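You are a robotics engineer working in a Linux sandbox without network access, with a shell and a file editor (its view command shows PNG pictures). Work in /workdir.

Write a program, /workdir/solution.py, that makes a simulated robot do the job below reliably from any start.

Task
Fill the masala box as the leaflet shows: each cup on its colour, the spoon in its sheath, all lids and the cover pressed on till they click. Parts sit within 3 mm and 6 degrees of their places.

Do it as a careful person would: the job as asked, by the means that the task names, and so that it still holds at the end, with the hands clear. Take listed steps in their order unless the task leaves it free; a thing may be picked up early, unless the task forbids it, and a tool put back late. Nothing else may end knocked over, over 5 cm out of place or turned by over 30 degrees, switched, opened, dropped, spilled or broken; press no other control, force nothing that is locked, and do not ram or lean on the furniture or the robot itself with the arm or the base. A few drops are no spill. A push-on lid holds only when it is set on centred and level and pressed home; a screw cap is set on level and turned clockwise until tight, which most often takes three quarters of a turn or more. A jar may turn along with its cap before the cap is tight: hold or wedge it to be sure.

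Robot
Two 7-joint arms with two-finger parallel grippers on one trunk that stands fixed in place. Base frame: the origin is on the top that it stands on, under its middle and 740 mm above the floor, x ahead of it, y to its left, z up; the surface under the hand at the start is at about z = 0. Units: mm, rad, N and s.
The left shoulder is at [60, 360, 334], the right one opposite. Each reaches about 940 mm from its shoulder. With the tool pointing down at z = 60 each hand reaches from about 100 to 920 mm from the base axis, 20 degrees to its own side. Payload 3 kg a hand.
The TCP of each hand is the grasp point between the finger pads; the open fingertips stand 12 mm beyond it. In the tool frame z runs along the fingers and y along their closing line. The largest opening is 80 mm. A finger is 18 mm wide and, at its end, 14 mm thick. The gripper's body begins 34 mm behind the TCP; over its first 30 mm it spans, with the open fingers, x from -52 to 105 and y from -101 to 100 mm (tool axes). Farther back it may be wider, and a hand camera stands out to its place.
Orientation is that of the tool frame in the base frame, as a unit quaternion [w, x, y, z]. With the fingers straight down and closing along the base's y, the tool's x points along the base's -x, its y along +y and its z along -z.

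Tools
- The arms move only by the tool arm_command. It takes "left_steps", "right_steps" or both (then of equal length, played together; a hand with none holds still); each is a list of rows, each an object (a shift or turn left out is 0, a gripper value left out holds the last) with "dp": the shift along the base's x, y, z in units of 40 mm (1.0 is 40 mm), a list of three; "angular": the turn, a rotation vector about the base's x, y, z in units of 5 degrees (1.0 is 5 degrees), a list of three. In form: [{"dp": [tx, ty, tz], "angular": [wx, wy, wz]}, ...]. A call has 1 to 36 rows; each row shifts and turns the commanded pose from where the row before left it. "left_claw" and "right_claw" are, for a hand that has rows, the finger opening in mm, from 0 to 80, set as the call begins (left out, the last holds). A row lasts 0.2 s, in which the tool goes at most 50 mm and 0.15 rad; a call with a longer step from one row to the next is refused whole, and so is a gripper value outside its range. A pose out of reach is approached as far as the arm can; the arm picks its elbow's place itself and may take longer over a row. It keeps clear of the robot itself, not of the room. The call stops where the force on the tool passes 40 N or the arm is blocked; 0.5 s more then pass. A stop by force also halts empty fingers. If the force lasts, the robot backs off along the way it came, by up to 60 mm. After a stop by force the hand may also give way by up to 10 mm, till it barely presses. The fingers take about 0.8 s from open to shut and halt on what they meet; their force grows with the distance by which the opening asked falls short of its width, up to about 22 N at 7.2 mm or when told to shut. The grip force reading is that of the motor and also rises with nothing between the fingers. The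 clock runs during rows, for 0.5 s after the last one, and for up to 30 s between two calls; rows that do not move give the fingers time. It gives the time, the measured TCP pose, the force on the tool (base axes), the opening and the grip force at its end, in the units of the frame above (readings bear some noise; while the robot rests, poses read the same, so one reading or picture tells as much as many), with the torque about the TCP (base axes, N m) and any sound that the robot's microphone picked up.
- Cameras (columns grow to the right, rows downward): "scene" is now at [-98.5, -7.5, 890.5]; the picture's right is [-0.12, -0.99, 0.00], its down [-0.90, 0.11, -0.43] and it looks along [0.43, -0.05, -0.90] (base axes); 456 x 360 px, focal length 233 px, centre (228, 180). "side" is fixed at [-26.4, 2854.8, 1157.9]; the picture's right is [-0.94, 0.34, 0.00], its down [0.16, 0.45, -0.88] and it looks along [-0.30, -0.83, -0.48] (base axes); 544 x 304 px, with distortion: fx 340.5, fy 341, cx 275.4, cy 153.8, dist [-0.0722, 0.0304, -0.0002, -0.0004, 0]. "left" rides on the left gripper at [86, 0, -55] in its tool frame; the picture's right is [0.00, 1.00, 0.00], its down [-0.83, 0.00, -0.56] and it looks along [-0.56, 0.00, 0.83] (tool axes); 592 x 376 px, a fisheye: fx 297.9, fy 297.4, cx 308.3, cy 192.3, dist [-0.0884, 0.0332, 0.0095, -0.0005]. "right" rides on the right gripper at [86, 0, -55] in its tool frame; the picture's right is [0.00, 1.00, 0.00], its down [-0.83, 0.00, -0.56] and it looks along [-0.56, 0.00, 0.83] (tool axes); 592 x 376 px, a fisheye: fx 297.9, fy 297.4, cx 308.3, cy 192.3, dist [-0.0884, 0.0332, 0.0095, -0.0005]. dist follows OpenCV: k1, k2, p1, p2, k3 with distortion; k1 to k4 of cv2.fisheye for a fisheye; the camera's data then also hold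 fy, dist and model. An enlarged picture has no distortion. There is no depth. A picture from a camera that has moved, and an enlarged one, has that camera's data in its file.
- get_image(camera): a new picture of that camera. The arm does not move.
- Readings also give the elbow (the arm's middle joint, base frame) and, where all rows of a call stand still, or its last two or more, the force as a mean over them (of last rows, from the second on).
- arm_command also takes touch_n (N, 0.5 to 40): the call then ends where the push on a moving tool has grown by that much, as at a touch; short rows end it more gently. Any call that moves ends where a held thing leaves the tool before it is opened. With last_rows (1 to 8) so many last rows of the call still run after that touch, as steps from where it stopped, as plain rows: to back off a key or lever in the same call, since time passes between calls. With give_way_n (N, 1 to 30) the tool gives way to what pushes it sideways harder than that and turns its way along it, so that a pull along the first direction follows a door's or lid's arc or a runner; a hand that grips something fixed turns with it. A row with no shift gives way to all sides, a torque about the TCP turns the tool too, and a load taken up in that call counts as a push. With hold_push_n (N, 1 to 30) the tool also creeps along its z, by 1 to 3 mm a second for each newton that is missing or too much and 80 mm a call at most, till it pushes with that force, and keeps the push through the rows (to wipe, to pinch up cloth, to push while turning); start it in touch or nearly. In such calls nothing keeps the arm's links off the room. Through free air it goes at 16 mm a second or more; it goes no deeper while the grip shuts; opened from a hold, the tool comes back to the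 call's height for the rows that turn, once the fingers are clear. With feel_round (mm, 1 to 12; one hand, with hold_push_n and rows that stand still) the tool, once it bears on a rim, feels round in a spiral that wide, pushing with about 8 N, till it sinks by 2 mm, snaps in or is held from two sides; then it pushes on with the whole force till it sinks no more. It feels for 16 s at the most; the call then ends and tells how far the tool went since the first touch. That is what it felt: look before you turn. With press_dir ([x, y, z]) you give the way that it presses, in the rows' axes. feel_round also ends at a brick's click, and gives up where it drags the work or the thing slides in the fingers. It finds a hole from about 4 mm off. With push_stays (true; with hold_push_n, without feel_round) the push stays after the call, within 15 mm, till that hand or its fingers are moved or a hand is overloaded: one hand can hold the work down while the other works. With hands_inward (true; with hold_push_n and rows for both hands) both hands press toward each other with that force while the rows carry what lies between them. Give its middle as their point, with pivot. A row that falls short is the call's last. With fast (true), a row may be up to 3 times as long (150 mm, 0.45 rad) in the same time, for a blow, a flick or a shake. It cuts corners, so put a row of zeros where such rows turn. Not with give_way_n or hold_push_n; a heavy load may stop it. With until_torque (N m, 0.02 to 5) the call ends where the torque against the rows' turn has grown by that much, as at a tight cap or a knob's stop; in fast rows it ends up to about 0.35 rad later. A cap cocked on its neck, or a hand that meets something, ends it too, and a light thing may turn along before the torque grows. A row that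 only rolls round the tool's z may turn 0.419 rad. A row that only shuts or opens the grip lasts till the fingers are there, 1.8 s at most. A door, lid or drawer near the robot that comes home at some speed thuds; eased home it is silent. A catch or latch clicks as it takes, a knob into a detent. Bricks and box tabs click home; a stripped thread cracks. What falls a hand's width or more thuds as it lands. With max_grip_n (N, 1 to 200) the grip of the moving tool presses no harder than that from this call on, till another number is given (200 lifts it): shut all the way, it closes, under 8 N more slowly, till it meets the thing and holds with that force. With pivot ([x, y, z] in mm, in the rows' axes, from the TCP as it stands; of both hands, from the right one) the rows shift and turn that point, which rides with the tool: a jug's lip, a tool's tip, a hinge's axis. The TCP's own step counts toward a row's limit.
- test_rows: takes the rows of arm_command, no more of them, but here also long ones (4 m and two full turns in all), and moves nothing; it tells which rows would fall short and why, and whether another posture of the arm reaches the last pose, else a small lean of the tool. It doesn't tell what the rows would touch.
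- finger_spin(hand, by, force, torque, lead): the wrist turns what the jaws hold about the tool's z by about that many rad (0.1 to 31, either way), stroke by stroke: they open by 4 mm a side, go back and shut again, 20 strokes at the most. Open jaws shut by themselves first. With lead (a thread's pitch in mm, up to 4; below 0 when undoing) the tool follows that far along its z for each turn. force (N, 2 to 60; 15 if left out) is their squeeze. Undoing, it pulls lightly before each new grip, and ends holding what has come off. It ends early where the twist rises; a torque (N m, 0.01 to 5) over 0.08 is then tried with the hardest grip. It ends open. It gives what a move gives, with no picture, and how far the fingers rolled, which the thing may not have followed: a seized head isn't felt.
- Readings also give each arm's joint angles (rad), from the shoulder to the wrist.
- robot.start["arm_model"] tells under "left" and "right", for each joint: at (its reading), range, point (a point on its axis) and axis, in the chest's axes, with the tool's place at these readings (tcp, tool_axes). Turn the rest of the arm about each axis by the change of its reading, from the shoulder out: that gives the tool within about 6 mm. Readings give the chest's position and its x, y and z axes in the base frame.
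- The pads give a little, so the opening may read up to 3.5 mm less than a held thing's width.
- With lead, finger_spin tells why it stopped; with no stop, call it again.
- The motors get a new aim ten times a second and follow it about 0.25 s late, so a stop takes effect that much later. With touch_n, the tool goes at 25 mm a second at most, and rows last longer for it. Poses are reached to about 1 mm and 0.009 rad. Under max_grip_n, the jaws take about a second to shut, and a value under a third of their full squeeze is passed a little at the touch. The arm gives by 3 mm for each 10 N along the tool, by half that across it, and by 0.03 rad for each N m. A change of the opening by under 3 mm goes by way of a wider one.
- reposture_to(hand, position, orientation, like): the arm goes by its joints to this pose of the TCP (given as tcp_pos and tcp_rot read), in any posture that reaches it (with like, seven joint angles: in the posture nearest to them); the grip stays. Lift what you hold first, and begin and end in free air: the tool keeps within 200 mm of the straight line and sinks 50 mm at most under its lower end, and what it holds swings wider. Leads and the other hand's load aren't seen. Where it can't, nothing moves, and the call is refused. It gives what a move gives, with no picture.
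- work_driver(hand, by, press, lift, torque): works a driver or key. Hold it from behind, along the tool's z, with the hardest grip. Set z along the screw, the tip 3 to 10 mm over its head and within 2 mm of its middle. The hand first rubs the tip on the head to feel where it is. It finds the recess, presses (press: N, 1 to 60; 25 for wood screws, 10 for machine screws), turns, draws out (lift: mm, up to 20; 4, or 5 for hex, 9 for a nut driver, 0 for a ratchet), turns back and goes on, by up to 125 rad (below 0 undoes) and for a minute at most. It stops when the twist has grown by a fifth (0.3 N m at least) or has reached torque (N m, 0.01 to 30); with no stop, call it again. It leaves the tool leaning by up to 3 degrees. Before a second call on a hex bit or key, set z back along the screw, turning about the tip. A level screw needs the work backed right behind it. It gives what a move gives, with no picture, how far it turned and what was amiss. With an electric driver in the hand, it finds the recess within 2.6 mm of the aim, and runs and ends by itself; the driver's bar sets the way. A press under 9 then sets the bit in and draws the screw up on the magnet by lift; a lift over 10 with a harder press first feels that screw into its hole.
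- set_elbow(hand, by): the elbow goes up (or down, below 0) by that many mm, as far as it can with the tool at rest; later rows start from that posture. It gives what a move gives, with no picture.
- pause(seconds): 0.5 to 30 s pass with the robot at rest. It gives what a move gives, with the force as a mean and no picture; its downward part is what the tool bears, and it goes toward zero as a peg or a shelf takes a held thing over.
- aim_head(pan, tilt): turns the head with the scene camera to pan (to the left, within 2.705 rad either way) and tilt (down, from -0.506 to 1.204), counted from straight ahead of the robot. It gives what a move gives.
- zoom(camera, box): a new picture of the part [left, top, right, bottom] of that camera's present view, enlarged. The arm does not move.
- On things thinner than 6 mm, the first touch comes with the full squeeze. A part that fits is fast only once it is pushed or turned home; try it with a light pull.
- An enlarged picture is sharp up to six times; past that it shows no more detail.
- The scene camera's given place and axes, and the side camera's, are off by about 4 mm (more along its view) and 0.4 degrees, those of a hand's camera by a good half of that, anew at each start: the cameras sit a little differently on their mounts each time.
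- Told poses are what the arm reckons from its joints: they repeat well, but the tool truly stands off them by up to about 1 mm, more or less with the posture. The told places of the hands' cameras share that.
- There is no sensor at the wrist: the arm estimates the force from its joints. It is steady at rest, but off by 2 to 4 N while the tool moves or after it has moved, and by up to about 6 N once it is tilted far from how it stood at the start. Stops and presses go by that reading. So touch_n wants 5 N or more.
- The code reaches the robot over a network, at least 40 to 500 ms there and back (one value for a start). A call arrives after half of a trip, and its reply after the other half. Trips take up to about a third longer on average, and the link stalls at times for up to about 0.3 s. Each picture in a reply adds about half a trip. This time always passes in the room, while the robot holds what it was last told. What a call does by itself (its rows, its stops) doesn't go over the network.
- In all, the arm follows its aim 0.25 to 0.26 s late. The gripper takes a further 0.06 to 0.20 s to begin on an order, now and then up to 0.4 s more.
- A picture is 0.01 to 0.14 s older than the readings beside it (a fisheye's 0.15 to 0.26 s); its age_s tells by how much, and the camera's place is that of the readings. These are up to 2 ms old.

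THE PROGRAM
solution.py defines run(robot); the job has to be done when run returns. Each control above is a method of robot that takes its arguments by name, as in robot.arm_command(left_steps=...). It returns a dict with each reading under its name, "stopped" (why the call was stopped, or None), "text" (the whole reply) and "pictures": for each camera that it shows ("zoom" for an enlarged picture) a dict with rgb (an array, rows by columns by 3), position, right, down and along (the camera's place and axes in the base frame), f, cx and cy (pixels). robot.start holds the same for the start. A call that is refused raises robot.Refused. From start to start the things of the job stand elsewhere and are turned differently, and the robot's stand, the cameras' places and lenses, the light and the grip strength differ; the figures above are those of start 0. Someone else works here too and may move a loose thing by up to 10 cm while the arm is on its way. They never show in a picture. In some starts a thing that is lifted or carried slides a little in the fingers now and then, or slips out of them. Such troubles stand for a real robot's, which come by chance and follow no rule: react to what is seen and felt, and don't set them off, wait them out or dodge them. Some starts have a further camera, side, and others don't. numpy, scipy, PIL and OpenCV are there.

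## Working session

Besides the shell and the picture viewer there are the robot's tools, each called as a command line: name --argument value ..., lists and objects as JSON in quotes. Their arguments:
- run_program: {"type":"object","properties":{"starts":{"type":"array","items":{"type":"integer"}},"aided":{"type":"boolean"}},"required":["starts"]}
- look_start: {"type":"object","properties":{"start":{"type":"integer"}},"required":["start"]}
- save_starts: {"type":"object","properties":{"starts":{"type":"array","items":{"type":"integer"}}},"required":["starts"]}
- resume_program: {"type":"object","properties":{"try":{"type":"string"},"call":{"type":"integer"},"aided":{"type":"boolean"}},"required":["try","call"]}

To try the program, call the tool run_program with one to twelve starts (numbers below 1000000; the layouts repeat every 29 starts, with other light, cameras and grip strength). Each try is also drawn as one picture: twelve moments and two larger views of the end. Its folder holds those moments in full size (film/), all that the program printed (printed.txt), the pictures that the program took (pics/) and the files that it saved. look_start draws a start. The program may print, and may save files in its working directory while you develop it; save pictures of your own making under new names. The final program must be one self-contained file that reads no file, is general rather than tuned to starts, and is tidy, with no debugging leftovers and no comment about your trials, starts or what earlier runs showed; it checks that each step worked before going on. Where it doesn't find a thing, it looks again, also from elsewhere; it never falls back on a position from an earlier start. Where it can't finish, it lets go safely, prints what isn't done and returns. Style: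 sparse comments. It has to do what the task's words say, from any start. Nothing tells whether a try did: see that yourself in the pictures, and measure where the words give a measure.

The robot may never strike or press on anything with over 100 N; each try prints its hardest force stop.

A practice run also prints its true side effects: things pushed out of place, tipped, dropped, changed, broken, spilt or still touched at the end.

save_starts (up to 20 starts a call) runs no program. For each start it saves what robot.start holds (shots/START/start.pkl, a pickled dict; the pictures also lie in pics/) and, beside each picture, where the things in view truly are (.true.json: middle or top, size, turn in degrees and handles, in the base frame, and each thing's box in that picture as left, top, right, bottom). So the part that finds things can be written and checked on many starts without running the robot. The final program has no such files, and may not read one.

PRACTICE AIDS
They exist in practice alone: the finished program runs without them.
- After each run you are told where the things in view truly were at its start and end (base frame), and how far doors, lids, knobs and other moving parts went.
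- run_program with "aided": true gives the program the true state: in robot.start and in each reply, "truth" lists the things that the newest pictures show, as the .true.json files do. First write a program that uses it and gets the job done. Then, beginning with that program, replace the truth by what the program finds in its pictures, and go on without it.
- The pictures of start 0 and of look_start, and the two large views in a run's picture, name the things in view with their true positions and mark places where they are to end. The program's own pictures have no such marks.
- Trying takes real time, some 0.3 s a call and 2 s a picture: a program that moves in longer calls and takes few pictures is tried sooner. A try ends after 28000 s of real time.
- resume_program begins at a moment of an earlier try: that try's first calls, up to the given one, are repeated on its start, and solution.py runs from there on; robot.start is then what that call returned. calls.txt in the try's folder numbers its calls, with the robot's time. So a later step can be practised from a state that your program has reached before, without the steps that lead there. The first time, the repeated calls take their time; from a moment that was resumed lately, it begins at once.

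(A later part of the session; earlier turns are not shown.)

run_program --starts '[1,2,3,9,14,27,5,6,8,10,12,13]' --aided true

```text
start 1: the program ran to its end; ended at 1118 s after 678 calls; force stops 0; side effects: none; picture: runs/015_start1/film.png
truly, at the start (base frame, mm): masala box middle [399.0, -150.0, 33.0], turned -101.0 degrees; salt cup middle [578.0, 185.0, 19.0], turned 142.0 degrees; turmeric cup middle [186.0, -54.0, 19.0], turned -1.0 degrees; pepper cup middle [363.0, 130.0, 31.0], turned 171.0 degrees; chilli cup middle [195.0, 23.0, 25.0], turned 81.0 degrees; cardamom cup middle [480.0, 286.0, 31.0], turned 14.0 degrees; coriander cup middle [173.0, 248.0, 19.0], turned 31.0 degrees; fenugreek cup middle [336.0, 35.0, 31.0], turned 171.0 degrees; spice spoon middle [252.0, 45.0, 41.0], turned -90.0 degrees; cup lid middle [466.0, 188.0, 24.0], turned -159.0 degrees; cup lid middle [369.0, 349.0, 12.0], turned 55.0 degrees; cup lid middle [332.0, 258.0, 24.0], turned -172.0 degrees; cup lid middle [218.0, 140.0, 24.0], turned -173.0 degrees; cup lid middle [221.0, -309.0, 20.0], turned -14.0 degrees; window cover middle [449.0, -546.0, 29.0], turned 54.0 degrees; masala leaflet middle [642.0, -145.0, 133.0], turned -90.0 degrees
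truly, at the end (base frame, mm): masala box middle [399.0, -150.0, 33.0], turned -101.0 degrees; salt cup middle [578.0, 185.0, 19.0], turned 142.0 degrees; turmeric cup middle [186.0, -54.0, 19.0], turned -1.0 degrees; pepper cup middle [363.0, 130.0, 31.0], turned 171.0 degrees; chilli cup middle [195.0, 23.0, 25.0], turned 81.0 degrees; cardamom cup middle [480.0, 286.0, 31.0], turned 14.0 degrees; coriander cup middle [173.0, 248.0, 19.0], turned 31.0 degrees; fenugreek cup middle [336.0, 35.0, 31.0], turned 171.0 degrees; spice spoon middle [483.0, -165.0, 33.0], turned -101.0 degrees; cup lid middle [466.0, 188.0, 24.0], turned -159.0 degrees; cup lid middle [369.0, 349.0, 12.0], turned 55.0 degrees; cup lid middle [332.0, 258.0, 24.0], turned -172.0 degrees; cup lid middle [218.0, 140.0, 24.0], turned -173.0 degrees; cup lid middle [221.0, -309.0, 20.0], turned -14.0 degrees; cup lid middle [152.0, -497.0, 12.0], turned 14.0 degrees; cup lid middle [241.0, -538.0, 24.0], turned 149.0 degrees
Not done: spoon in its sheath; salt cup capped and seated; chilli cup capped and seated; pepper cup capped and seated; cardamom cup capped and seated; turmeric cup capped and seated; fenugreek cup capped and seated; coriander cup capped and seated; cover pressed on
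wall 2560 cpu 223 calls 678

start 2: the program did not end by itself; ended at 44 s after 41 calls; force stops 0; side effects: none; picture: runs/015_start2/film.png
truly, at the start (base frame, mm): masala box middle [363.0, -271.0, 33.0], turned -91.0 degrees; salt cup middle [172.0, 83.0, 19.0], turned 131.0 degrees; turmeric cup middle [345.0, -81.0, 31.0], turned 165.0 degrees; pepper cup middle [355.0, 249.0, 19.0], turned 70.0 degrees; chilli cup middle [230.0, 248.0, 19.0], turned 70.0 degrees; cardamom cup middle [509.0, 76.0, 31.0], turned 138.0 degrees; coriander cup middle [465.0, 219.0, 25.0], turned 173.0 degrees; fenugreek cup middle [324.0, 101.0, 31.0], turned -180.0 degrees; cup lid middle [180.0, -42.0, 12.0], turned 65.0 degrees; cup lid middle [198.0, -173.0, 12.0], turned 163.0 degrees; cup lid middle [252.0, 155.0, 24.0], turned -90.0 degrees; cup lid middle [454.0, -20.0, 24.0], turned 8.0 degrees; cup lid middle [264.0, -499.0, 24.0], turned 99.0 degrees; cup lid middle [205.0, -291.0, 12.0], turned 158.0 degrees; cup lid middle [205.0, -637.0, 21.0], turned -26.0 degrees; window cover middle [482.0, -617.0, 29.0], turned 177.0 degrees
truly, at the end (base frame, mm): masala box middle [363.0, -271.0, 33.0], turned -91.0 degrees; salt cup middle [172.0, 83.0, 19.0], turned 131.0 degrees; turmeric cup middle [345.0, -81.0, 31.0], turned 165.0 degrees; pepper cup middle [355.0, 249.0, 19.0], turned 70.0 degrees; chilli cup middle [230.0, 248.0, 19.0], turned 70.0 degrees; cardamom cup middle [509.0, 76.0, 31.0], turned 138.0 degrees; coriander cup middle [465.0, 219.0, 25.0], turned 173.0 degrees; fenugreek cup middle [324.0, 101.0, 31.0], turned -180.0 degrees; spice spoon middle [252.0, -55.0, 41.0], turned -90.0 degrees; cup lid middle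 [180.0, -42.0, 12.0], turned 65.0 degrees; cup lid middle [198.0, -173.0, 12.0], turned 163.0 degrees; cup lid middle [252.0, 155.0, 24.0], turned -90.0 degrees; cup lid middle [454.0, -20.0, 24.0], turned 8.0 degrees; cup lid middle [264.0, -499.0, 24.0], turned 99.0 degrees; cup lid middle [205.0, -291.0, 12.0], turned 158.0 degrees; window cover middle [482.0, -617.0, 29.0], turned 177.0 degrees

start 3: the simulator could not run this start; take another

start 9: the program ran to its end; ended at 776 s after 420 calls; force stops 0; side effects: none; picture: runs/015_start9/film.png
truly, at the start (base frame, mm): masala box middle [381.0, -124.0, 33.0], turned -88.0 degrees; salt cup middle [504.0, 69.0, 31.0], turned 85.0 degrees; turmeric cup middle [408.0, 55.0, 31.0], turned -90.0 degrees; pepper cup middle [487.0, 155.0, 31.0], turned -90.0 degrees; chilli cup middle [572.0, 292.0, 19.0], turned 31.0 degrees; cardamom cup middle [436.0, 257.0, 31.0], turned 76.0 degrees; coriander cup middle [573.0, 204.0, 19.0], turned -144.0 degrees; fenugreek cup middle [188.0, 38.0, 19.0], turned -170.0 degrees; cup lid middle [323.0, 50.0, 24.0], turned -3.0 degrees; cup lid middle [345.0, 355.0, 12.0], turned 127.0 degrees; cup lid middle [173.0, 288.0, 12.0], turned 121.0 degrees; cup lid middle [203.0, 139.0, 20.0], turned -109.0 degrees; cup lid middle [223.0, -271.0, 18.0], turned 91.0 degrees; window cover middle [442.0, -549.0, 29.0], turned 87.0 degrees; masala leaflet middle [651.0, -67.0, 133.0], turned -90.0 degrees; spice board middle [372.0, 155.0, 16.0], turned -90.0 degrees
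truly, at the end (base frame, mm): masala box middle [381.0, -124.0, 33.0], turned -88.0 degrees; salt cup middle [381.0, -125.0, 23.0], turned 108.0 degrees; turmeric cup middle [408.0, 55.0, 31.0], turned -90.0 degrees; pepper cup middle [487.0, 155.0, 31.0], turned -90.0 degrees; chilli cup middle [572.0, 292.0, 19.0], turned 31.0 degrees; cardamom cup middle [436.0, 257.0, 31.0], turned 76.0 degrees; coriander cup middle [573.0, 204.0, 19.0], turned -144.0 degrees; fenugreek cup middle [188.0, 38.0, 19.0], turned -170.0 degrees; spice spoon middle [466.0, -121.0, 33.0], turned -88.0 degrees; cup lid middle [323.0, 50.0, 24.0], turned -3.0 degrees; cup lid middle [381.0, -125.0, 46.0], turned 170.0 degrees; cup lid middle [173.0, 288.0, 12.0], turned 121.0 degrees; cup lid middle [203.0, 139.0, 20.0], turned -109.0 degrees; cup lid middle [171.0, -543.0, 12.0], turned 90.0 degrees; cup lid middle [207.0, -461.0, 22.0], turned 85.0 degrees; cup lid middle [223.0, -271.0, 18.0], turned 91.0 degrees
Not done: salt cup capped and seated; chilli cup capped and seated; pepper cup capped and seated; cardamom cup capped and seated; turmeric cup capped and seated; fenugreek cup capped and seated; coriander cup capped and seated; cover pressed on
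wall 2069 cpu 217 calls 420

start 14: the simulator could not run this start; take another

start 27: the simulator could not run this start; take another

start 5: the program ran to its end; ended at 862 s after 458 calls; force stops 0; side effects: none; picture: runs/015_start5/film.png
truly, at the start (base frame, mm): masala box middle [407.0, -167.0, 33.0], turned -95.0 degrees; salt cup middle [556.0, 155.0, 19.0], turned 91.0 degrees; turmeric cup middle [205.0, -158.0, 19.0], turned 2.0 degrees; pepper cup middle [483.0, 111.0, 31.0], turned -99.0 degrees; chilli cup middle [253.0, 215.0, 31.0], turned 74.0 degrees; cardamom cup middle [443.0, 341.0, 19.0], turned 20.0 degrees; coriander cup middle [289.0, 346.0, 19.0], turned -53.0 degrees; fenugreek cup middle [358.0, 132.0, 31.0], turned -115.0 degrees; cup lid middle [398.0, 243.0, 24.0], turned -146.0 degrees; cup lid middle [166.0, 184.0, 12.0], turned 97.0 degrees; cup lid middle [180.0, -49.0, 12.0], turned 21.0 degrees; cup lid middle [506.0, 242.0, 24.0], turned -18.0 degrees; cup lid middle [183.0, -245.0, 12.0], turned 136.0 degrees; cup lid middle [305.0, -607.0, 20.0], turned -32.0 degrees; window cover middle [418.0, -445.0, 30.0], turned -90.0 degrees; masala leaflet middle [646.0, -146.0, 133.0], turned -89.0 degrees
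truly, at the end (base frame, mm): masala box middle [407.0, -167.0, 33.0], turned -95.0 degrees; salt cup middle [407.0, -166.0, 23.0], turned 84.0 degrees; turmeric cup middle [205.0, -158.0, 19.0], turned 2.0 degrees; pepper cup middle [483.0, 111.0, 31.0], turned -99.0 degrees; chilli cup middle [253.0, 215.0, 31.0], turned 74.0 degrees; cardamom cup middle [443.0, 341.0, 19.0], turned 20.0 degrees; coriander cup middle [289.0, 346.0, 19.0], turned -53.0 degrees; fenugreek cup middle [358.0, 132.0, 31.0], turned -115.0 degrees; spice spoon middle [491.0, -175.0, 33.0], turned -95.0 degrees; cup lid middle [398.0, 243.0, 24.0], turned -146.0 degrees; cup lid middle [166.0, 184.0, 12.0], turned 97.0 degrees; cup lid middle [180.0, -49.0, 12.0], turned 21.0 degrees; cup lid middle [407.0, -166.0, 46.0], turned -35.0 degrees; cup lid middle [183.0, -245.0, 12.0], turned 136.0 degrees; cup lid middle [169.0, -497.0, 12.0], turned -146.0 degrees; cup lid middle [305.0, -607.0, 20.0], turned -32.0 degrees
Not done: salt cup capped and seated; chilli cup capped and seated; pepper cup capped and seated; cardamom cup capped and seated; turmeric cup capped and seated; fenugreek cup capped and seated; coriander cup capped and seated; cover pressed on
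wall 2182 cpu 234 calls 458

start 6: the simulator could not run this start; take another

start 8: the simulator could not run this start; take another

start 10: the simulator could not run this start; take another

start 12: the program ran to its end; ended at 859 s after 447 calls; force stops 0; side effects: none; picture: runs/015_start12/film.png
truly, at the start (base frame, mm): masala box middle [401.0, -172.0, 33.0], turned -104.0 degrees; salt cup middle [173.0, 59.0, 19.0], turned -8.0 degrees; turmeric cup middle [412.0, -8.0, 25.0], turned 83.0 degrees; pepper cup middle [526.0, 149.0, 31.0], turned -36.0 degrees; chilli cup middle [420.0, 83.0, 31.0], turned 133.0 degrees; cardamom cup middle [570.0, 237.0, 19.0], turned -75.0 degrees; coriander cup middle [429.0, 249.0, 31.0], turned -74.0 degrees; fenugreek cup middle [259.0, 341.0, 19.0], turned 146.0 degrees; cup lid middle [399.0, 345.0, 12.0], turned -89.0 degrees; cup lid middle [329.0, 177.0, 24.0], turned -90.0 degrees; cup lid middle [174.0, 245.0, 12.0], turned 98.0 degrees; cup lid middle [189.0, -25.0, 12.0], turned 152.0 degrees; cup lid middle [200.0, -135.0, 12.0], turned 172.0 degrees; cup lid middle [246.0, -362.0, 24.0], turned 179.0 degrees; window cover middle [389.0, -462.0, 30.0], turned 174.0 degrees; masala leaflet middle [642.0, -145.0, 133.0], turned -90.0 degrees
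truly, at the end (base frame, mm): masala box middle [400.0, -172.0, 33.0], turned -104.0 degrees; salt cup middle [400.0, -172.0, 23.0], turned -1.0 degrees; turmeric cup middle [412.0, -8.0, 25.0], turned 83.0 degrees; pepper cup middle [526.0, 149.0, 31.0], turned -36.0 degrees; chilli cup middle [420.0, 83.0, 31.0], turned 133.0 degrees; cardamom cup middle [570.0, 237.0, 19.0], turned -75.0 degrees; coriander cup middle [429.0, 249.0, 31.0], turned -74.0 degrees; fenugreek cup middle [259.0, 341.0, 19.0], turned 146.0 degrees; spice spoon middle [482.0, -192.0, 33.0], turned -105.0 degrees; cup lid middle [399.0, 345.0, 12.0], turned -89.0 degrees; cup lid middle [400.0, -172.0, 46.0], turned -124.0 degrees; cup lid middle [174.0, 245.0, 12.0], turned 98.0 degrees; cup lid middle [189.0, -25.0, 12.0], turned 152.0 degrees; cup lid middle [200.0, -135.0, 12.0], turned 172.0 degrees; cup lid middle [246.0, -362.0, 24.0], turned 179.0 degrees; cup lid middle [160.0, -639.0, 12.0], turned -179.0 degrees
Not done: salt cup capped and seated; chilli cup capped and seated; pepper cup capped and seated; cardamom cup capped and seated; turmeric cup capped and seated; fenugreek cup capped and seated; coriander cup capped and seated; cover pressed on
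wall 2170 cpu 231 calls 447

start 13: the program did not end by itself; ended at 49 s after 45 calls; force stops 0; side effects: none; picture: runs/015_start13/film.png
truly, at the start (base frame, mm): masala box middle [387.0, -192.0, 33.0], turned -87.0 degrees; salt cup middle [346.0, 192.0, 31.0], turned -163.0 degrees; turmeric cup middle [169.0, 0.0, 19.0], turned 83.0 degrees; pepper cup middle [303.0, 77.0, 31.0], turned 138.0 degrees; chilli cup middle [408.0, 105.0, 31.0], turned -90.0 degrees; cardamom cup middle [483.0, 283.0, 19.0], turned 164.0 degrees; coriander cup middle [383.0, 289.0, 19.0], turned 165.0 degrees; fenugreek cup middle [200.0, -110.0, 19.0], turned -177.0 degrees; cup lid middle [229.0, 295.0, 12.0], turned -153.0 degrees; cup lid middle [402.0, -30.0, 24.0], turned 101.0 degrees; cup lid middle [181.0, 91.0, 12.0], turned -140.0 degrees; cup lid middle [532.0, 191.0, 23.0], turned 175.0 degrees; cup lid middle [224.0, -302.0, 12.0], turned 78.0 degrees; window cover middle [409.0, -571.0, 30.0], turned -90.0 degrees; masala leaflet middle [641.0, -180.0, 133.0], turned -91.0 degrees; cover board middle [364.0, -499.0, 6.0], turned -89.0 degrees
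truly, at the end (base frame, mm): masala box middle [387.0, -192.0, 33.0], turned -87.0 degrees; salt cup middle [346.0, 192.0, 31.0], turned -163.0 degrees; turmeric cup middle [169.0, 0.0, 19.0], turned 83.0 degrees; pepper cup middle [303.0, 77.0, 31.0], turned 138.0 degrees; chilli cup middle [408.0, 105.0, 31.0], turned -90.0 degrees; cardamom cup middle [483.0, 283.0, 19.0], turned 164.0 degrees; coriander cup middle [383.0, 289.0, 19.0], turned 165.0 degrees; fenugreek cup middle [200.0, -110.0, 19.0], turned -177.0 degrees; spice spoon middle [252.0, -5.0, 41.0], turned -90.0 degrees; cup lid middle [229.0, 295.0, 12.0], turned -153.0 degrees; cup lid middle [402.0, -30.0, 24.0], turned 101.0 degrees; cup lid middle [181.0, 91.0, 12.0], turned -140.0 degrees; cup lid middle [532.0, 191.0, 23.0], turned 175.0 degrees; cup lid middle [152.0, -447.0, 12.0], turned -116.0 degrees; cup lid middle [224.0, -302.0, 12.0], turned 78.0 degrees; cup lid middle [220.0, -596.0, 24.0], turned -119.0 degrees
```

```bash
cd /workdir; ls runs | tail -12; free -m; for s in 2 13; do echo == $s; tail -3 runs/015_start$s/log.txt | cut -c1-200; cat runs/015_start$s/printed.txt | tail -5; tail -3 runs/015_start$s/calls.txt; done; for s in 1 9 5 12; do echo == $s; grep -E "sits|PRINT|inspect|survey" runs/015_start$s/log.txt | head -14 | cut -c1-230; done
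```

```text
015_start1
015_start10
015_start12
015_start13
015_start14
015_start2
015_start27
015_start3
015_start5
015_start6
015_start8
015_start9
               total        used        free      shared  buff/cache   available
Mem:            3984         284        3781          13          84        3699
Swap:              0           0           0
== 2
[  0   0] survey ()
39 42.7 s reposture_to
40 43.8 s pause
41 44.0 s get_image
== 13
[  0   0] survey ()
43 43.2 s zoom
44 44.5 s zoom
45 49.4 s reposture_to
== 1
[  0   0] survey ()
[ 66 148] survey -> None 
[113 237] sits -> False <spoon [ 484.2 -165.7    3.9] t2.0 y-9.5 s0.69> off [0.5 0.2 0.4] err [ 0.2 -0.7 -0.1] tilt 0 yaw -11.0 box err [ 0.4 -0.2 -0.4] tilt 0 yaw -11.0
[113 237] PRINT spoon in its sheath: the spoon does not sit in its place
[121 246] PRINT spoon in its sheath: the spoon is not where it was seen
[121 246] survey ()
[184 335] survey -> None 
[233 428] PRINT spoon in its sheath: no way in to the spoon was found
[233 428] survey ()
[291 508] survey -> None 
[343 602] PRINT spoon in its sheath: no way in to the spoon was found
[343 602] survey ()
[402 681] survey -> None 
[454 779] PRINT spoon in its sheath: no way in to the spoon was found
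== 9
[  0   0] survey ()
[ 66 144] survey -> None 
[112 230] sits -> True <spoon [ 468.4 -119.6    3.8] t2.5 y3.6 s0.67> off [0.5 0.8 0.1] err [ 1.2  0.8 -0.3] tilt 0 yaw 2.0 box err [ 1.1  0.  -0.3] tilt 0 yaw 2.0
[116 238]   inspect -> None left <cup salt [503.5  69.7  12.5] t0.0 s0.69> err [-0.5  0.7 -0. ] tilt 0
[147 298]   sits -> False <capped salt [ 381.9 -124.2    3.1] t1.1 s0.72> off [ 0.2 -0.5 -1. ] err [ 0.7  0.5 -1.4] tilt 0 box err [0.8 0.3 0.1] tilt 0 yaw 2.0
[147 298] PRINT salt cup capped and seated: the capped does not sit in its place
[157 314] PRINT salt cup capped and seated: the capped is not where it was seen
[157 314] survey ()
[287 543] survey -> None 
[287 543] PRINT salt cup capped and seated: the salt cup is not to be seen
[287 543] survey ()
[419 772] survey -> None 
[419 772] PRINT salt cup capped and seated: the salt cup is not to be seen
[420 776] PRINT Not done: salt cup capped and seated; chilli cup capped and seated; pepper cup capped and seated; cardamom cup capped and seated; turmeric cup capped and seated; fenugreek cup capped and seated; coriander cup cappe
== 5
[  0   0] survey ()
[ 67 153] survey -> None 
[113 243] sits -> True <spoon [ 492.8 -174.6    4.1] t1.5 y-5.7 s0.68> off [-0.5  1.   0.1] err [ 1.3 -0.2  0.1] tilt 0 yaw -5.0 box err [ 0.9 -0.3 -0.1] tilt 0 yaw -5.0
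[117 252]   inspect -> None left <cup salt [555.1 155.6   0.1] t0.0 s0.61> err [-0.9  0.6 -0.4] tilt 0
[163 327]   sits -> False <capped salt [ 407.1 -165.4    2.6] t0.2 s0.63> off [ 0.1 -0.6 -0.9] err [ 0.1  0.7 -1.9] tilt 0 box err [ 0.   2.3 -0.5] tilt 0 yaw -5.0
[163 327] PRINT salt cup capped and seated: the capped does not sit in its place
[171 338] PRINT salt cup capped and seated: the capped is not where it was seen
[171 338] survey ()
[314 602] survey -> None 
[314 602] PRINT salt cup capped and seated: the salt cup is not to be seen
[314 602] survey ()
[457 856] survey -> None 
[457 856] PRINT salt cup capped and seated: the salt cup is not to be seen
[458 862] PRINT Not done: salt cup capped and seated; chilli cup capped and seated; pepper cup capped and seated; cardamom cup capped and seated; turmeric cup capped and seated; fenugreek cup capped and seated; coriander cup cappe
== 12
[  0   0] survey ()
[ 68 157] survey -> None 
[116 253] sits -> True <spoon [ 484.1 -191.8    4. ] t0.4 y-14.3 s0.83> off [-1.  -0.1  0.1] err [1.  0.3 0. ] tilt 0 yaw -15.0 box err [ 0.9  0.6 -0.1] tilt 0 yaw -14.0
[119 258]   inspect -> None left <cup salt [173.2  59.1   0.3] t0.0 s0.73> err [ 0.2  0.1 -0.2] tilt 0
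[153 324]   sits -> False <capped salt [ 400.1 -172.5    2.9] t0.3 s0.73> off [ 0.1  0.4 -1.1] err [ 0.1 -0.6 -1.6] tilt 0 box err [-0.  -0.9 -0. ] tilt 0 yaw -14.0
[153 324] PRINT salt cup capped and seated: the capped does not sit in its place
[163 342] PRINT salt cup capped and seated: the capped is not where it was seen
[163 342] survey ()
[303 596] survey -> None 
[303 596] PRINT salt cup capped and seated: the salt cup is not to be seen
[303 596] survey ()
[446 854] survey -> None 
[446 854] PRINT salt cup capped and seated: the salt cup is not to be seen
[447 859] PRINT Not done: salt cup capped and seated; chilli cup capped and seated; pepper cup capped and seated; cardamom cup capped and seated; turmeric cup capped and seated; fenugreek cup capped and seated; coriander cup cappe
```

```bash
cd /workdir; ls; ls dev dev/src; wc -l dev/src/*.py; cat dev/build.sh; free -m
```

```text
dev
pics
runs
shots
solution.py
start0
dev:
a.png
b.png
build.sh
collect.py
core.py
ctx.sh
data.py
debug.py
geo0.py
kin0.py
kin1.py
lib0.py
mont.py
rooms.pkl
sheet.py
sheet0.png
sheet1.png
shots.py
show.py
src
src_v1
sub.py
t1.py
t10.py
t11.py
t12.py
t13.py
t14.py
t15.py
t16.py
t17.py
t18.py
t19.py
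t2.py
t20.py
t21.py
t22.py
t23.py
t24.py
t25.py
t26.py
t27.py
t28.py
t29.py
t3.py
t30.py
t4.py
t5.py
t6.py
t7.py
t8.py
t9.py

dev/src:
00_head.py
10_view.py
20_world.py
22_fit.py
24_find.py
26_mount.py
30_arm.py
40_rig.py
50_eyes.py
55_grips.py
60_job.py
   92 dev/src/00_head.py
   91 dev/src/10_view.py
  100 dev/src/20_world.py
  107 dev/src/22_fit.py
  241 dev/src/24_find.py
   18 dev/src/26_mount.py
   95 dev/src/30_arm.py
  249 dev/src/40_rig.py
   71 dev/src/50_eyes.py
   66 dev/src/55_grips.py
  467 dev/src/60_job.py
 1597 total
#!/bin/bash
# build.sh [debug [extra.py]]
cd /workdir
python - "$@" <<'P'
import glob,sys
parts=[open(f).read().strip('\n') for f in sorted(glob.glob('dev/src/*.py'))]
s='\n\n\n'.join(parts)+'\n'
if len(sys.argv)>1: s+=open('dev/debug.py').read()
for f in sys.argv[2:]: s+='\n'+open(f).read()
open('solution.py','w').write(s); compile(s,'solution.py','exec'); print(len(s.split('\n')),'lines')
P
               total        used        free      shared  buff/cache   available
Mem:            3984         286        3779          13          85        3698
Swap:              0           0           0
```

```bash
cd /workdir; cat dev/src/00_head.py dev/src/10_view.py dev/src/20_world.py dev/src/22_fit.py
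```

```text
"""Fills the masala box: spoon into its sheath, each cup capped and set on its colour, cover on.

Units are mm, rad and N, in the robot's base frame.
"""
from copy import copy
from dataclasses import dataclass, field, replace
from functools import partial
from itertools import islice

import cv2
import numpy as np
from scipy.optimize import linear_sum_assignment
from scipy.sparse.csgraph import dijkstra
from scipy.spatial.transform import Rotation

UP = np.array([0.0, 0.0, 1.0])
DOWN = np.diag([-1.0, 1.0, -1.0])
YAWS = np.radians(np.arange(-180, 180, 20))
RANDOM = np.random.default_rng(0)


class Trouble(Exception):
    """A step did not work; it may be tried again after a new look."""


class NoWay(Trouble):
    """An arm cannot get to where it is wanted."""


class Lost(Trouble):
    """It is not known where a thing is."""


class Missing(Lost):
    """A look over the whole table did not show a thing."""


# ---------------------------------------------------------------- geometry

def unit(v):
    return v / np.linalg.norm(v, axis=-1, keepdims=True)


def wrap(angle):
    return (angle + np.pi) % (2 * np.pi) - np.pi


def turn(vector):
    return Rotation.from_rotvec(vector).as_matrix()


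def rot(axis, angle):
    """Rotation(s) about the x (0), y (1) or z (2) axis."""
    angle = np.asarray(angle, float)
    m = np.zeros(angle.shape + (3, 3))
    i, j = (axis + 1) % 3, (axis + 2) % 3
    m[..., axis, axis] = 1
    m[..., i, i] = m[..., j, j] = np.cos(angle)
    m[..., j, i] = np.sin(angle)
    m[..., i, j] = -np.sin(angle)
    return m


def between(a, b):
    return np.arccos(np.clip(np.sum(unit(a) * unit(b), -1), -1, 1))


def swing(a, b):
    """The smallest rotation that takes one direction to another."""
    about = np.cross(a, b)
    return turn(about / (np.linalg.norm(about) + 1e-12) * between(a, b))


def tool_down(yaw, pitch=0.0):
    """Fingers down; a pitch above 0 raises the camera and turns its view downward."""
    return rot(2, yaw) @ rot(1, pitch) @ DOWN


def apart(a, b):
    return np.linalg.norm((np.asarray(a) - b)[..., :2], axis=-1)


def place(points, origin, axes):
    """Points of a body (k, 3) at one or many poses."""
    return origin[..., None, :] + points @ np.swapaxes(axes, -1, -2)


def ring(radius, height, count):
    a = np.arange(count) * 2 * np.pi / count
    return np.stack([radius * np.cos(a), radius * np.sin(a), np.full(count, float(height))], -1)


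# ---------------------------------------------------------------- pictures

class Lens:
    """A camera at one place."""

    def __init__(self, picture, origin, axes):
        self.origin, self.axes = origin, axes
        self.size = np.array(picture["rgb"].shape[1::-1])
        self.focal = np.array([picture["f"], picture.get("fy", picture["f"])])
        self.centre = np.array([picture["cx"], picture["cy"]]) - 0.5
        self.fisheye = picture["dist"] if picture.get("model") == "fisheye" else None

    def project(self, points):
        local = (points - self.origin) @ self.axes
        across, depth = local[..., :2], local[..., 2:]
        if self.fisheye is None:
            return self.centre + self.focal * across / np.maximum(depth, 1)
        radius = np.linalg.norm(across, axis=-1, keepdims=True) + 1e-9
        angle = np.arctan2(radius, depth)
        return self.centre + self.focal * across / radius * angle * np.polyval([*self.fisheye[::-1], 1], angle ** 2)

    def pixel(self, point):
        """The size of a pixel at this point."""
        return np.linalg.norm(point - self.origin) / self.focal[0]


class View(Lens):
    """A picture, its edges, and the part of it that is clear of the hand."""

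    def __init__(self, picture, origin, axes):
        super().__init__(picture, origin, axes)
        self.rgb = picture["rgb"].astype(np.float32)
        self.clear = np.zeros(self.rgb.shape[:2], np.float32)
        self.clear[3:-3, 3:-3] = 1
        if self.fisheye is not None:
            rows, columns = np.indices(self.clear.shape)
            self.clear[np.hypot(columns - self.centre[0], rows - self.centre[1]) > 0.93 * self.focal[0]] = 0
        self.fields = {}

    def without(self, bodies):
        """The same view, less what these convex bodies hide."""
        view = copy(self)
        view.clear = self.clear.copy()
        for points in bodies:
            ahead = points[between(points - self.origin, self.axes[:, 2]) < 1.3]
            if len(ahead) > 2:
                cv2.fillConvexPoly(view.clear, cv2.convexHull(self.project(ahead).round().astype(np.int32)), 0)
        return view

    @staticmethod
    def sample(image, uv):
        if not uv.size:
            return np.zeros(uv.shape[:-1] + image.shape[2:], np.float32)
        flat = uv.reshape(-1, 2).astype(np.float32)
        grid = np.pad(flat, ((0, -len(flat) % 256), (0, 0))).reshape(-1, 256, 2)
        values = cv2.remap(image, grid, None, cv2.INTER_LINEAR).reshape(-1, *image.shape[2:])
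        return values[:len(flat)].reshape(uv.shape[:-1] + image.shape[2:])

    def colour(self, points):
        return self.sample(self.rgb, self.project(points))

    def shows(self, points):
        return self.sample(self.clear, self.project(points)) > 0.99

    def field(self, blur):
        if blur not in self.fields:
            if 0 not in self.fields:
                self.fields[0] = edge_field(self.rgb)
            self.fields[blur] = widened(self.fields[0], blur)
        return self.fields[blur]


def edge_field(rgb):
    """Thin edges, each as its doubled direction; all that are plain to see count alike."""
    smooth = cv2.GaussianBlur(rgb, None, 0.8)
    gx, gy = (cv2.Sobel(smooth, cv2.CV_32F, *order) / 8 for order in ((1, 0), (0, 1)))
    doubled = np.sum((gx + 1j * gy) ** 2, -1)
    strength = np.abs(doubled)
    normal = np.exp(0.5j * np.angle(doubled))
    rows, columns = np.indices(strength.shape)
    weight = strength / (strength + (0.025 * (smooth.mean(-1) + 40)) ** 2)
    for side in (1, -1):
        beside = np.dstack([columns + side * normal.real, rows + side * normal.imag]).astype(np.float32)
        weight[strength < cv2.remap(strength, beside, None, cv2.INTER_LINEAR)] = 0
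    return np.dstack([weight * (normal ** 2).real, weight * (normal ** 2).imag]).astype(np.float32)


def widened(edges, blur):
    return cv2.GaussianBlur(edges, None, blur) * np.float32(2.5 * blur)


# ---------------------------------------------------------------- the things

# Radius and height of the cylinder round each kind of thing.
SIZE = {"cup": (26.5, 37), "lid": (29.5, 24), "capped": (29.5, 54), "box": (100.5, 66),
        "cover": (105, 36), "spoon": (9, 58), "holder": (9, 20), "spot": (0, 0)}
WORK_AREA = ((40, 800), (-940, 620))
FLOOR_STEP = 5.0
BOARD_TOP = 12.0
LID_ON_CUP = 30.0
COVER_ON_BOX = 57.0
# The leaflet's order and seats, in the box's axes: x points at the sheath.
SEATS = {spice: rot(2, np.radians(angle)) @ [radius, 0, 4] for spice, radius, angle in (
    ("salt", 0, 0), ("chilli", 64, 30), ("pepper", 64, -30), ("cardamom", 64, 90), ("turmeric", 64, -90),
    ("fenugreek", 64, -150), ("coriander", 64, 150))}
SHEATH = np.array([85.8, 0.0, 4.0])
# Colours as log(red / green), log(green / blue), log(brightness).
SPICE_TINTS = {"salt": (0.03, 0.03, 5.3), "chilli": (1.12, 0.28, 4.9), "pepper": (0.1, 0.05, 3.6),
               "cardamom": (-0.18, 0.68, 4.75), "turmeric": (0.31, 1.75, 5.2), "fenugreek": (0.5, 0.96, 4.9),
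               "coriander": (0.31, 0.48, 4.8)}
LEAFLET_HEIGHT = 265.0
LEAFLET_NORMAL = unit(np.array([-265.0, 0.0, 193.0]))


@dataclass(eq=False)
class Thing:
    """A round thing, told by the middle of its foot and its axes."""
    kind: str
    pos: np.ndarray
    axes: np.ndarray = field(default_factory=lambda: np.eye(3))
    spice: str = None
    score: float = 0.0
    tint: np.ndarray = None

    @property
    def axis(self):
        return self.axes[:, 2]

    def at(self, height):
        return self.pos + height * self.axis

    @property
    def tilt(self):
        return between(self.axis, UP)

    def carried(self, origin, axes):
        """A thing given in these axes, as the base sees it."""
        return replace(self, pos=origin + axes @ self.pos, axes=axes @ self.axes)

    def seen_from(self, origin, axes):
        return replace(self, pos=(self.pos - origin) @ axes, axes=axes.T @ self.axes)

    def hull(self):
        radius, height = SIZE[self.kind]
        shoulder = height - {"lid": 14, "capped": 14, "cover": 24}.get(self.kind, 0)
        foot = 4.5 if self.kind == "spoon" else radius + 0.5
        return place(np.vstack([ring(foot, 0, 16), ring(radius + 0.5, shoulder, 16), ring(8, height, 8)]), self.pos, self.axes)

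    def gap(self, points, slim=False):
        """The distance to the thing; what is slim may reach into the box."""
        radius, height = SIZE[self.kind]
        d = points - self.pos
        h = d @ self.axis
        side = np.sqrt(np.maximum(np.sum(d * d, -1) - h * h, 0)) - radius
        if self.kind == "box" and slim:
            side = np.abs(side + 1) - 1
        gap = np.hypot(np.maximum(side, 0), np.maximum(h - height, 0))
        return gap + np.minimum(np.maximum(side, h - height), 0)


@dataclass
class Room:
    """What the arms have to keep clear of."""
    things: list = field(default_factory=list)
    back_wall: float = 670.0
    right_wall: float = -670.0
    leaflet: tuple = (480.0, -500.0, 250.0)
    floor: np.ndarray = None

    def gap(self, points, skip=(), slim=False):
        x, y, z = np.moveaxis(points, -1, 0)
        front, right, left = self.leaflet
        leaflet = np.max([(points - [front, 0, 0]) @ LEAFLET_NORMAL, right - y, y - left, z - LEAFLET_HEIGHT], 0)
        gap = np.min([leaflet, self.back_wall - x, y - self.right_wall], 0)
        low = z < 200
        for thing in self.things:
            if thing not in skip:
                gap[low] = np.minimum(gap[low], thing.gap(points[low], slim))
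        return gap

    def above_floor(self, points):
        """The height over the table where no board is near, else over a board."""
        if self.floor is None:
            return points[..., 2] - BOARD_TOP
        cell = np.clip(((points[..., :2] - self.floor[0, 0, :2]) / FLOOR_STEP).astype(int), 0, np.array(self.floor.shape[:2]) - 1)
        return points[..., 2] - np.minimum(3 * self.floor[cell[..., 0], cell[..., 1], 2], BOARD_TOP)

    def all(self, kind):
        return [t for t in self.things if t.kind == kind]


# ---------------------------------------------------------------- fitting shapes to pictures

ALL, NEAR, FAR = 0, 1, -1


def circle(radius, height, count, side=ALL):
    """Rows of point, tangent, outward normal and the side from which it is seen."""
    out = ring(1, 0, count)
    return np.hstack([ring(radius, height, count), np.cross(UP, out), out, np.full((count, 1), side)])


def bowl_rim(count=32):
    """The upright oval of the spoon's bowl, which is open toward -x."""
    c, s, _ = ring(1, 0, count).T
    return np.stack([0 * c - 2, 8.3 * c, 47 + 11.2 * s, 0 * c, -8.3 * s, 11.2 * c, 0 * c, c, s, 0 * c], 1)


def raised(shape, offset):
    return shape + np.r_[offset, np.zeros(7)]


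SHAPES = {
    "cup": np.vstack([circle(24.55, 37, 40), circle(26.42, 35.8, 40), circle(26.5, 26.4, 24, NEAR),
                      circle(26.6, 11.5, 24, NEAR), circle(24.6, 30, 20, FAR)]),
    "lid": np.vstack([circle(24.65, 10, 40), circle(28.67, 10, 24), circle(29.67, 8.6, 32), circle(6.7, 23, 20),
                      circle(29.67, 0, 12, NEAR), circle(26.9, 1.3, 8, FAR)]),
    "cover": np.vstack([circle(93.7, 12, 72), circle(102.3, 12, 36), circle(104.5, 9.3, 60), circle(13, 33, 16)]),
    "rim": np.vstack([circle(98.5, 66, 48), circle(100, 66, 60)]),
    "disc": circle(25.2, 0, 24),
    "sheath": np.vstack([circle(5, 23, 12), circle(8.7, 23, 12)]),
    "holder": np.vstack([circle(9, 20, 32), circle(6.1, 20, 16), circle(9, 0, 12, NEAR)]),
    "spoon": bowl_rim(),
}
SHAPES["cup wall"] = np.vstack([circle(26.6, 11.5, 24, NEAR), circle(26.3, 0.7, 24, NEAR)])
SHAPES["capped"] = np.vstack([raised(SHAPES["lid"][:-8], UP * LID_ON_CUP), SHAPES["cup wall"]])


def spoon_shape(view, spoon):
    """The bowl's rim, the handle's tip, and the handle's sides as this camera sees them."""
    sight = (view.origin - spoon.at(20)) @ spoon.axes
    side = unit(np.cross(UP, sight))
    flanks = [np.r_[s * 4 * side + height * UP, UP, s * side, ALL] for s in (1, -1) for height in np.linspace(1, 25, 13)]
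    tip = circle(3.9, 0.3, 32, NEAR)
    return np.vstack([bowl_rim(), flanks, tip, tip])


def outline(view, shape, pos, axes):
    """A shape's points, their normals across the line of sight, and how well each faces the camera."""
    points, along, out = (shape[:, k:k + 3] @ np.swapaxes(axes, -1, -2) for k in (0, 3, 6))
    points = points + pos[..., None, :]
    sight = unit(view.origin - points)
    across = unit(np.cross(along, sight))
    facing = np.clip(6 * np.sum(sight * out, -1) * shape[:, 9] - 0.6, 0, 1)
    return points, across, np.where(shape[:, 9] == ALL, 1, facing)


def pull(view, points, across, blur):
    """For each point: how well it lies on an edge, how far off that edge is, and whether it is in view."""
    uv = view.project(points)
    step = view.project(points + across) - uv
    scale = np.linalg.norm(step, axis=-1)
    normal = step / scale[..., None]
    x, y = normal[..., 0], normal[..., 1]
    edge = view.sample(view.field(blur), uv + np.multiply.outer([-0.7 * blur, 0, 0.7 * blur], normal))
    behind, here, ahead = np.maximum(edge[..., 0] * (x * x - y * y) + edge[..., 1] * 2 * x * y, 0)
    offset = 2.4 * blur * (ahead - behind) / (behind + here + ahead + 0.05) / scale
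    return np.minimum(here, 1), offset, view.sample(view.clear, uv)


def agreement(view, shape, thing, blur=1.0):
    """The share of a shape that lies on edges; it counts less when most of it is out of view."""
    points, across, seen = outline(view, shape, thing.pos, thing.axes)
    match, _, clear = pull(view, points, across, blur)
    return np.sum(seen * clear * match, -1) / np.maximum(np.sum(seen * clear, -1), 0.4 * seen.sum(-1) + 1)


def fit(view, thing, leeway, shape=None, basis=np.eye(3), starts=40):
    """The best pose near a thing's. The leeway is three shifts and three turns along the basis."""
    shape = SHAPES[thing.kind] if shape is None else shape
    leeway, pixel = np.asarray(leeway, float), view.pixel(thing.pos)
    pivot = np.median(shape[:, 2])
    change = RANDOM.uniform(-0.8, 0.8, (starts, 6))
    change[::3, 3:5] = change[0] = 0
    coarse = int(np.clip(np.round(np.log2(leeway[:2].max() / pixel / 4)), 1, 4))
    for blur in 2.0 ** np.r_[coarse:0:-1, 1, 0]:
        for last in (False, False, False, True):
            axes = turn(change[:, 3:] * leeway[3:] @ basis.T) @ thing.axes
            middle = thing.at(pivot) + change[:, :3] * leeway[:3] @ basis.T
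            points, across, seen = outline(view, shape, middle - pivot * axes[..., 2], axes)
            match, offset, clear = pull(view, points, across, blur)
            shown = seen * clear
            if last:
                break
            slope = np.concatenate([across @ basis, np.cross(points - middle[:, None], across) @ basis], -1) * leeway
            weighted = np.swapaxes(slope * (shown * match)[..., None], 1, 2) / (blur * pixel) ** 2
            firmness = weighted @ slope + np.eye(6)
            change += np.linalg.solve(firmness, weighted @ offset[..., None] - change[..., None])[..., 0]
            change = np.clip(change, -1.2, 1.2)
        best = np.argsort(-np.sum(shown * (match - 0.3), 1))[:starts // 4]
        # Rims have several edges side by side: jolt the good poses by about that spacing.
        jolt = np.linalg.solve(np.swapaxes(np.linalg.cholesky(firmness[best]), 1, 2), RANDOM.normal(size=(len(best), 6, 3)))
        jolt *= 0.9 * np.sqrt(np.sum(shown * match, 1))[best, None, None] / (blur * pixel) / 2
        change = np.vstack([change[best], *(change[best] + np.moveaxis(np.clip(jolt, -0.7, 0.7), 2, 0))])
    found = replace(thing, pos=middle[best[0]] - pivot * axes[best[0], :, 2], axes=axes[best[0]])
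    return replace(found, score=agreement(view, shape, found))
```

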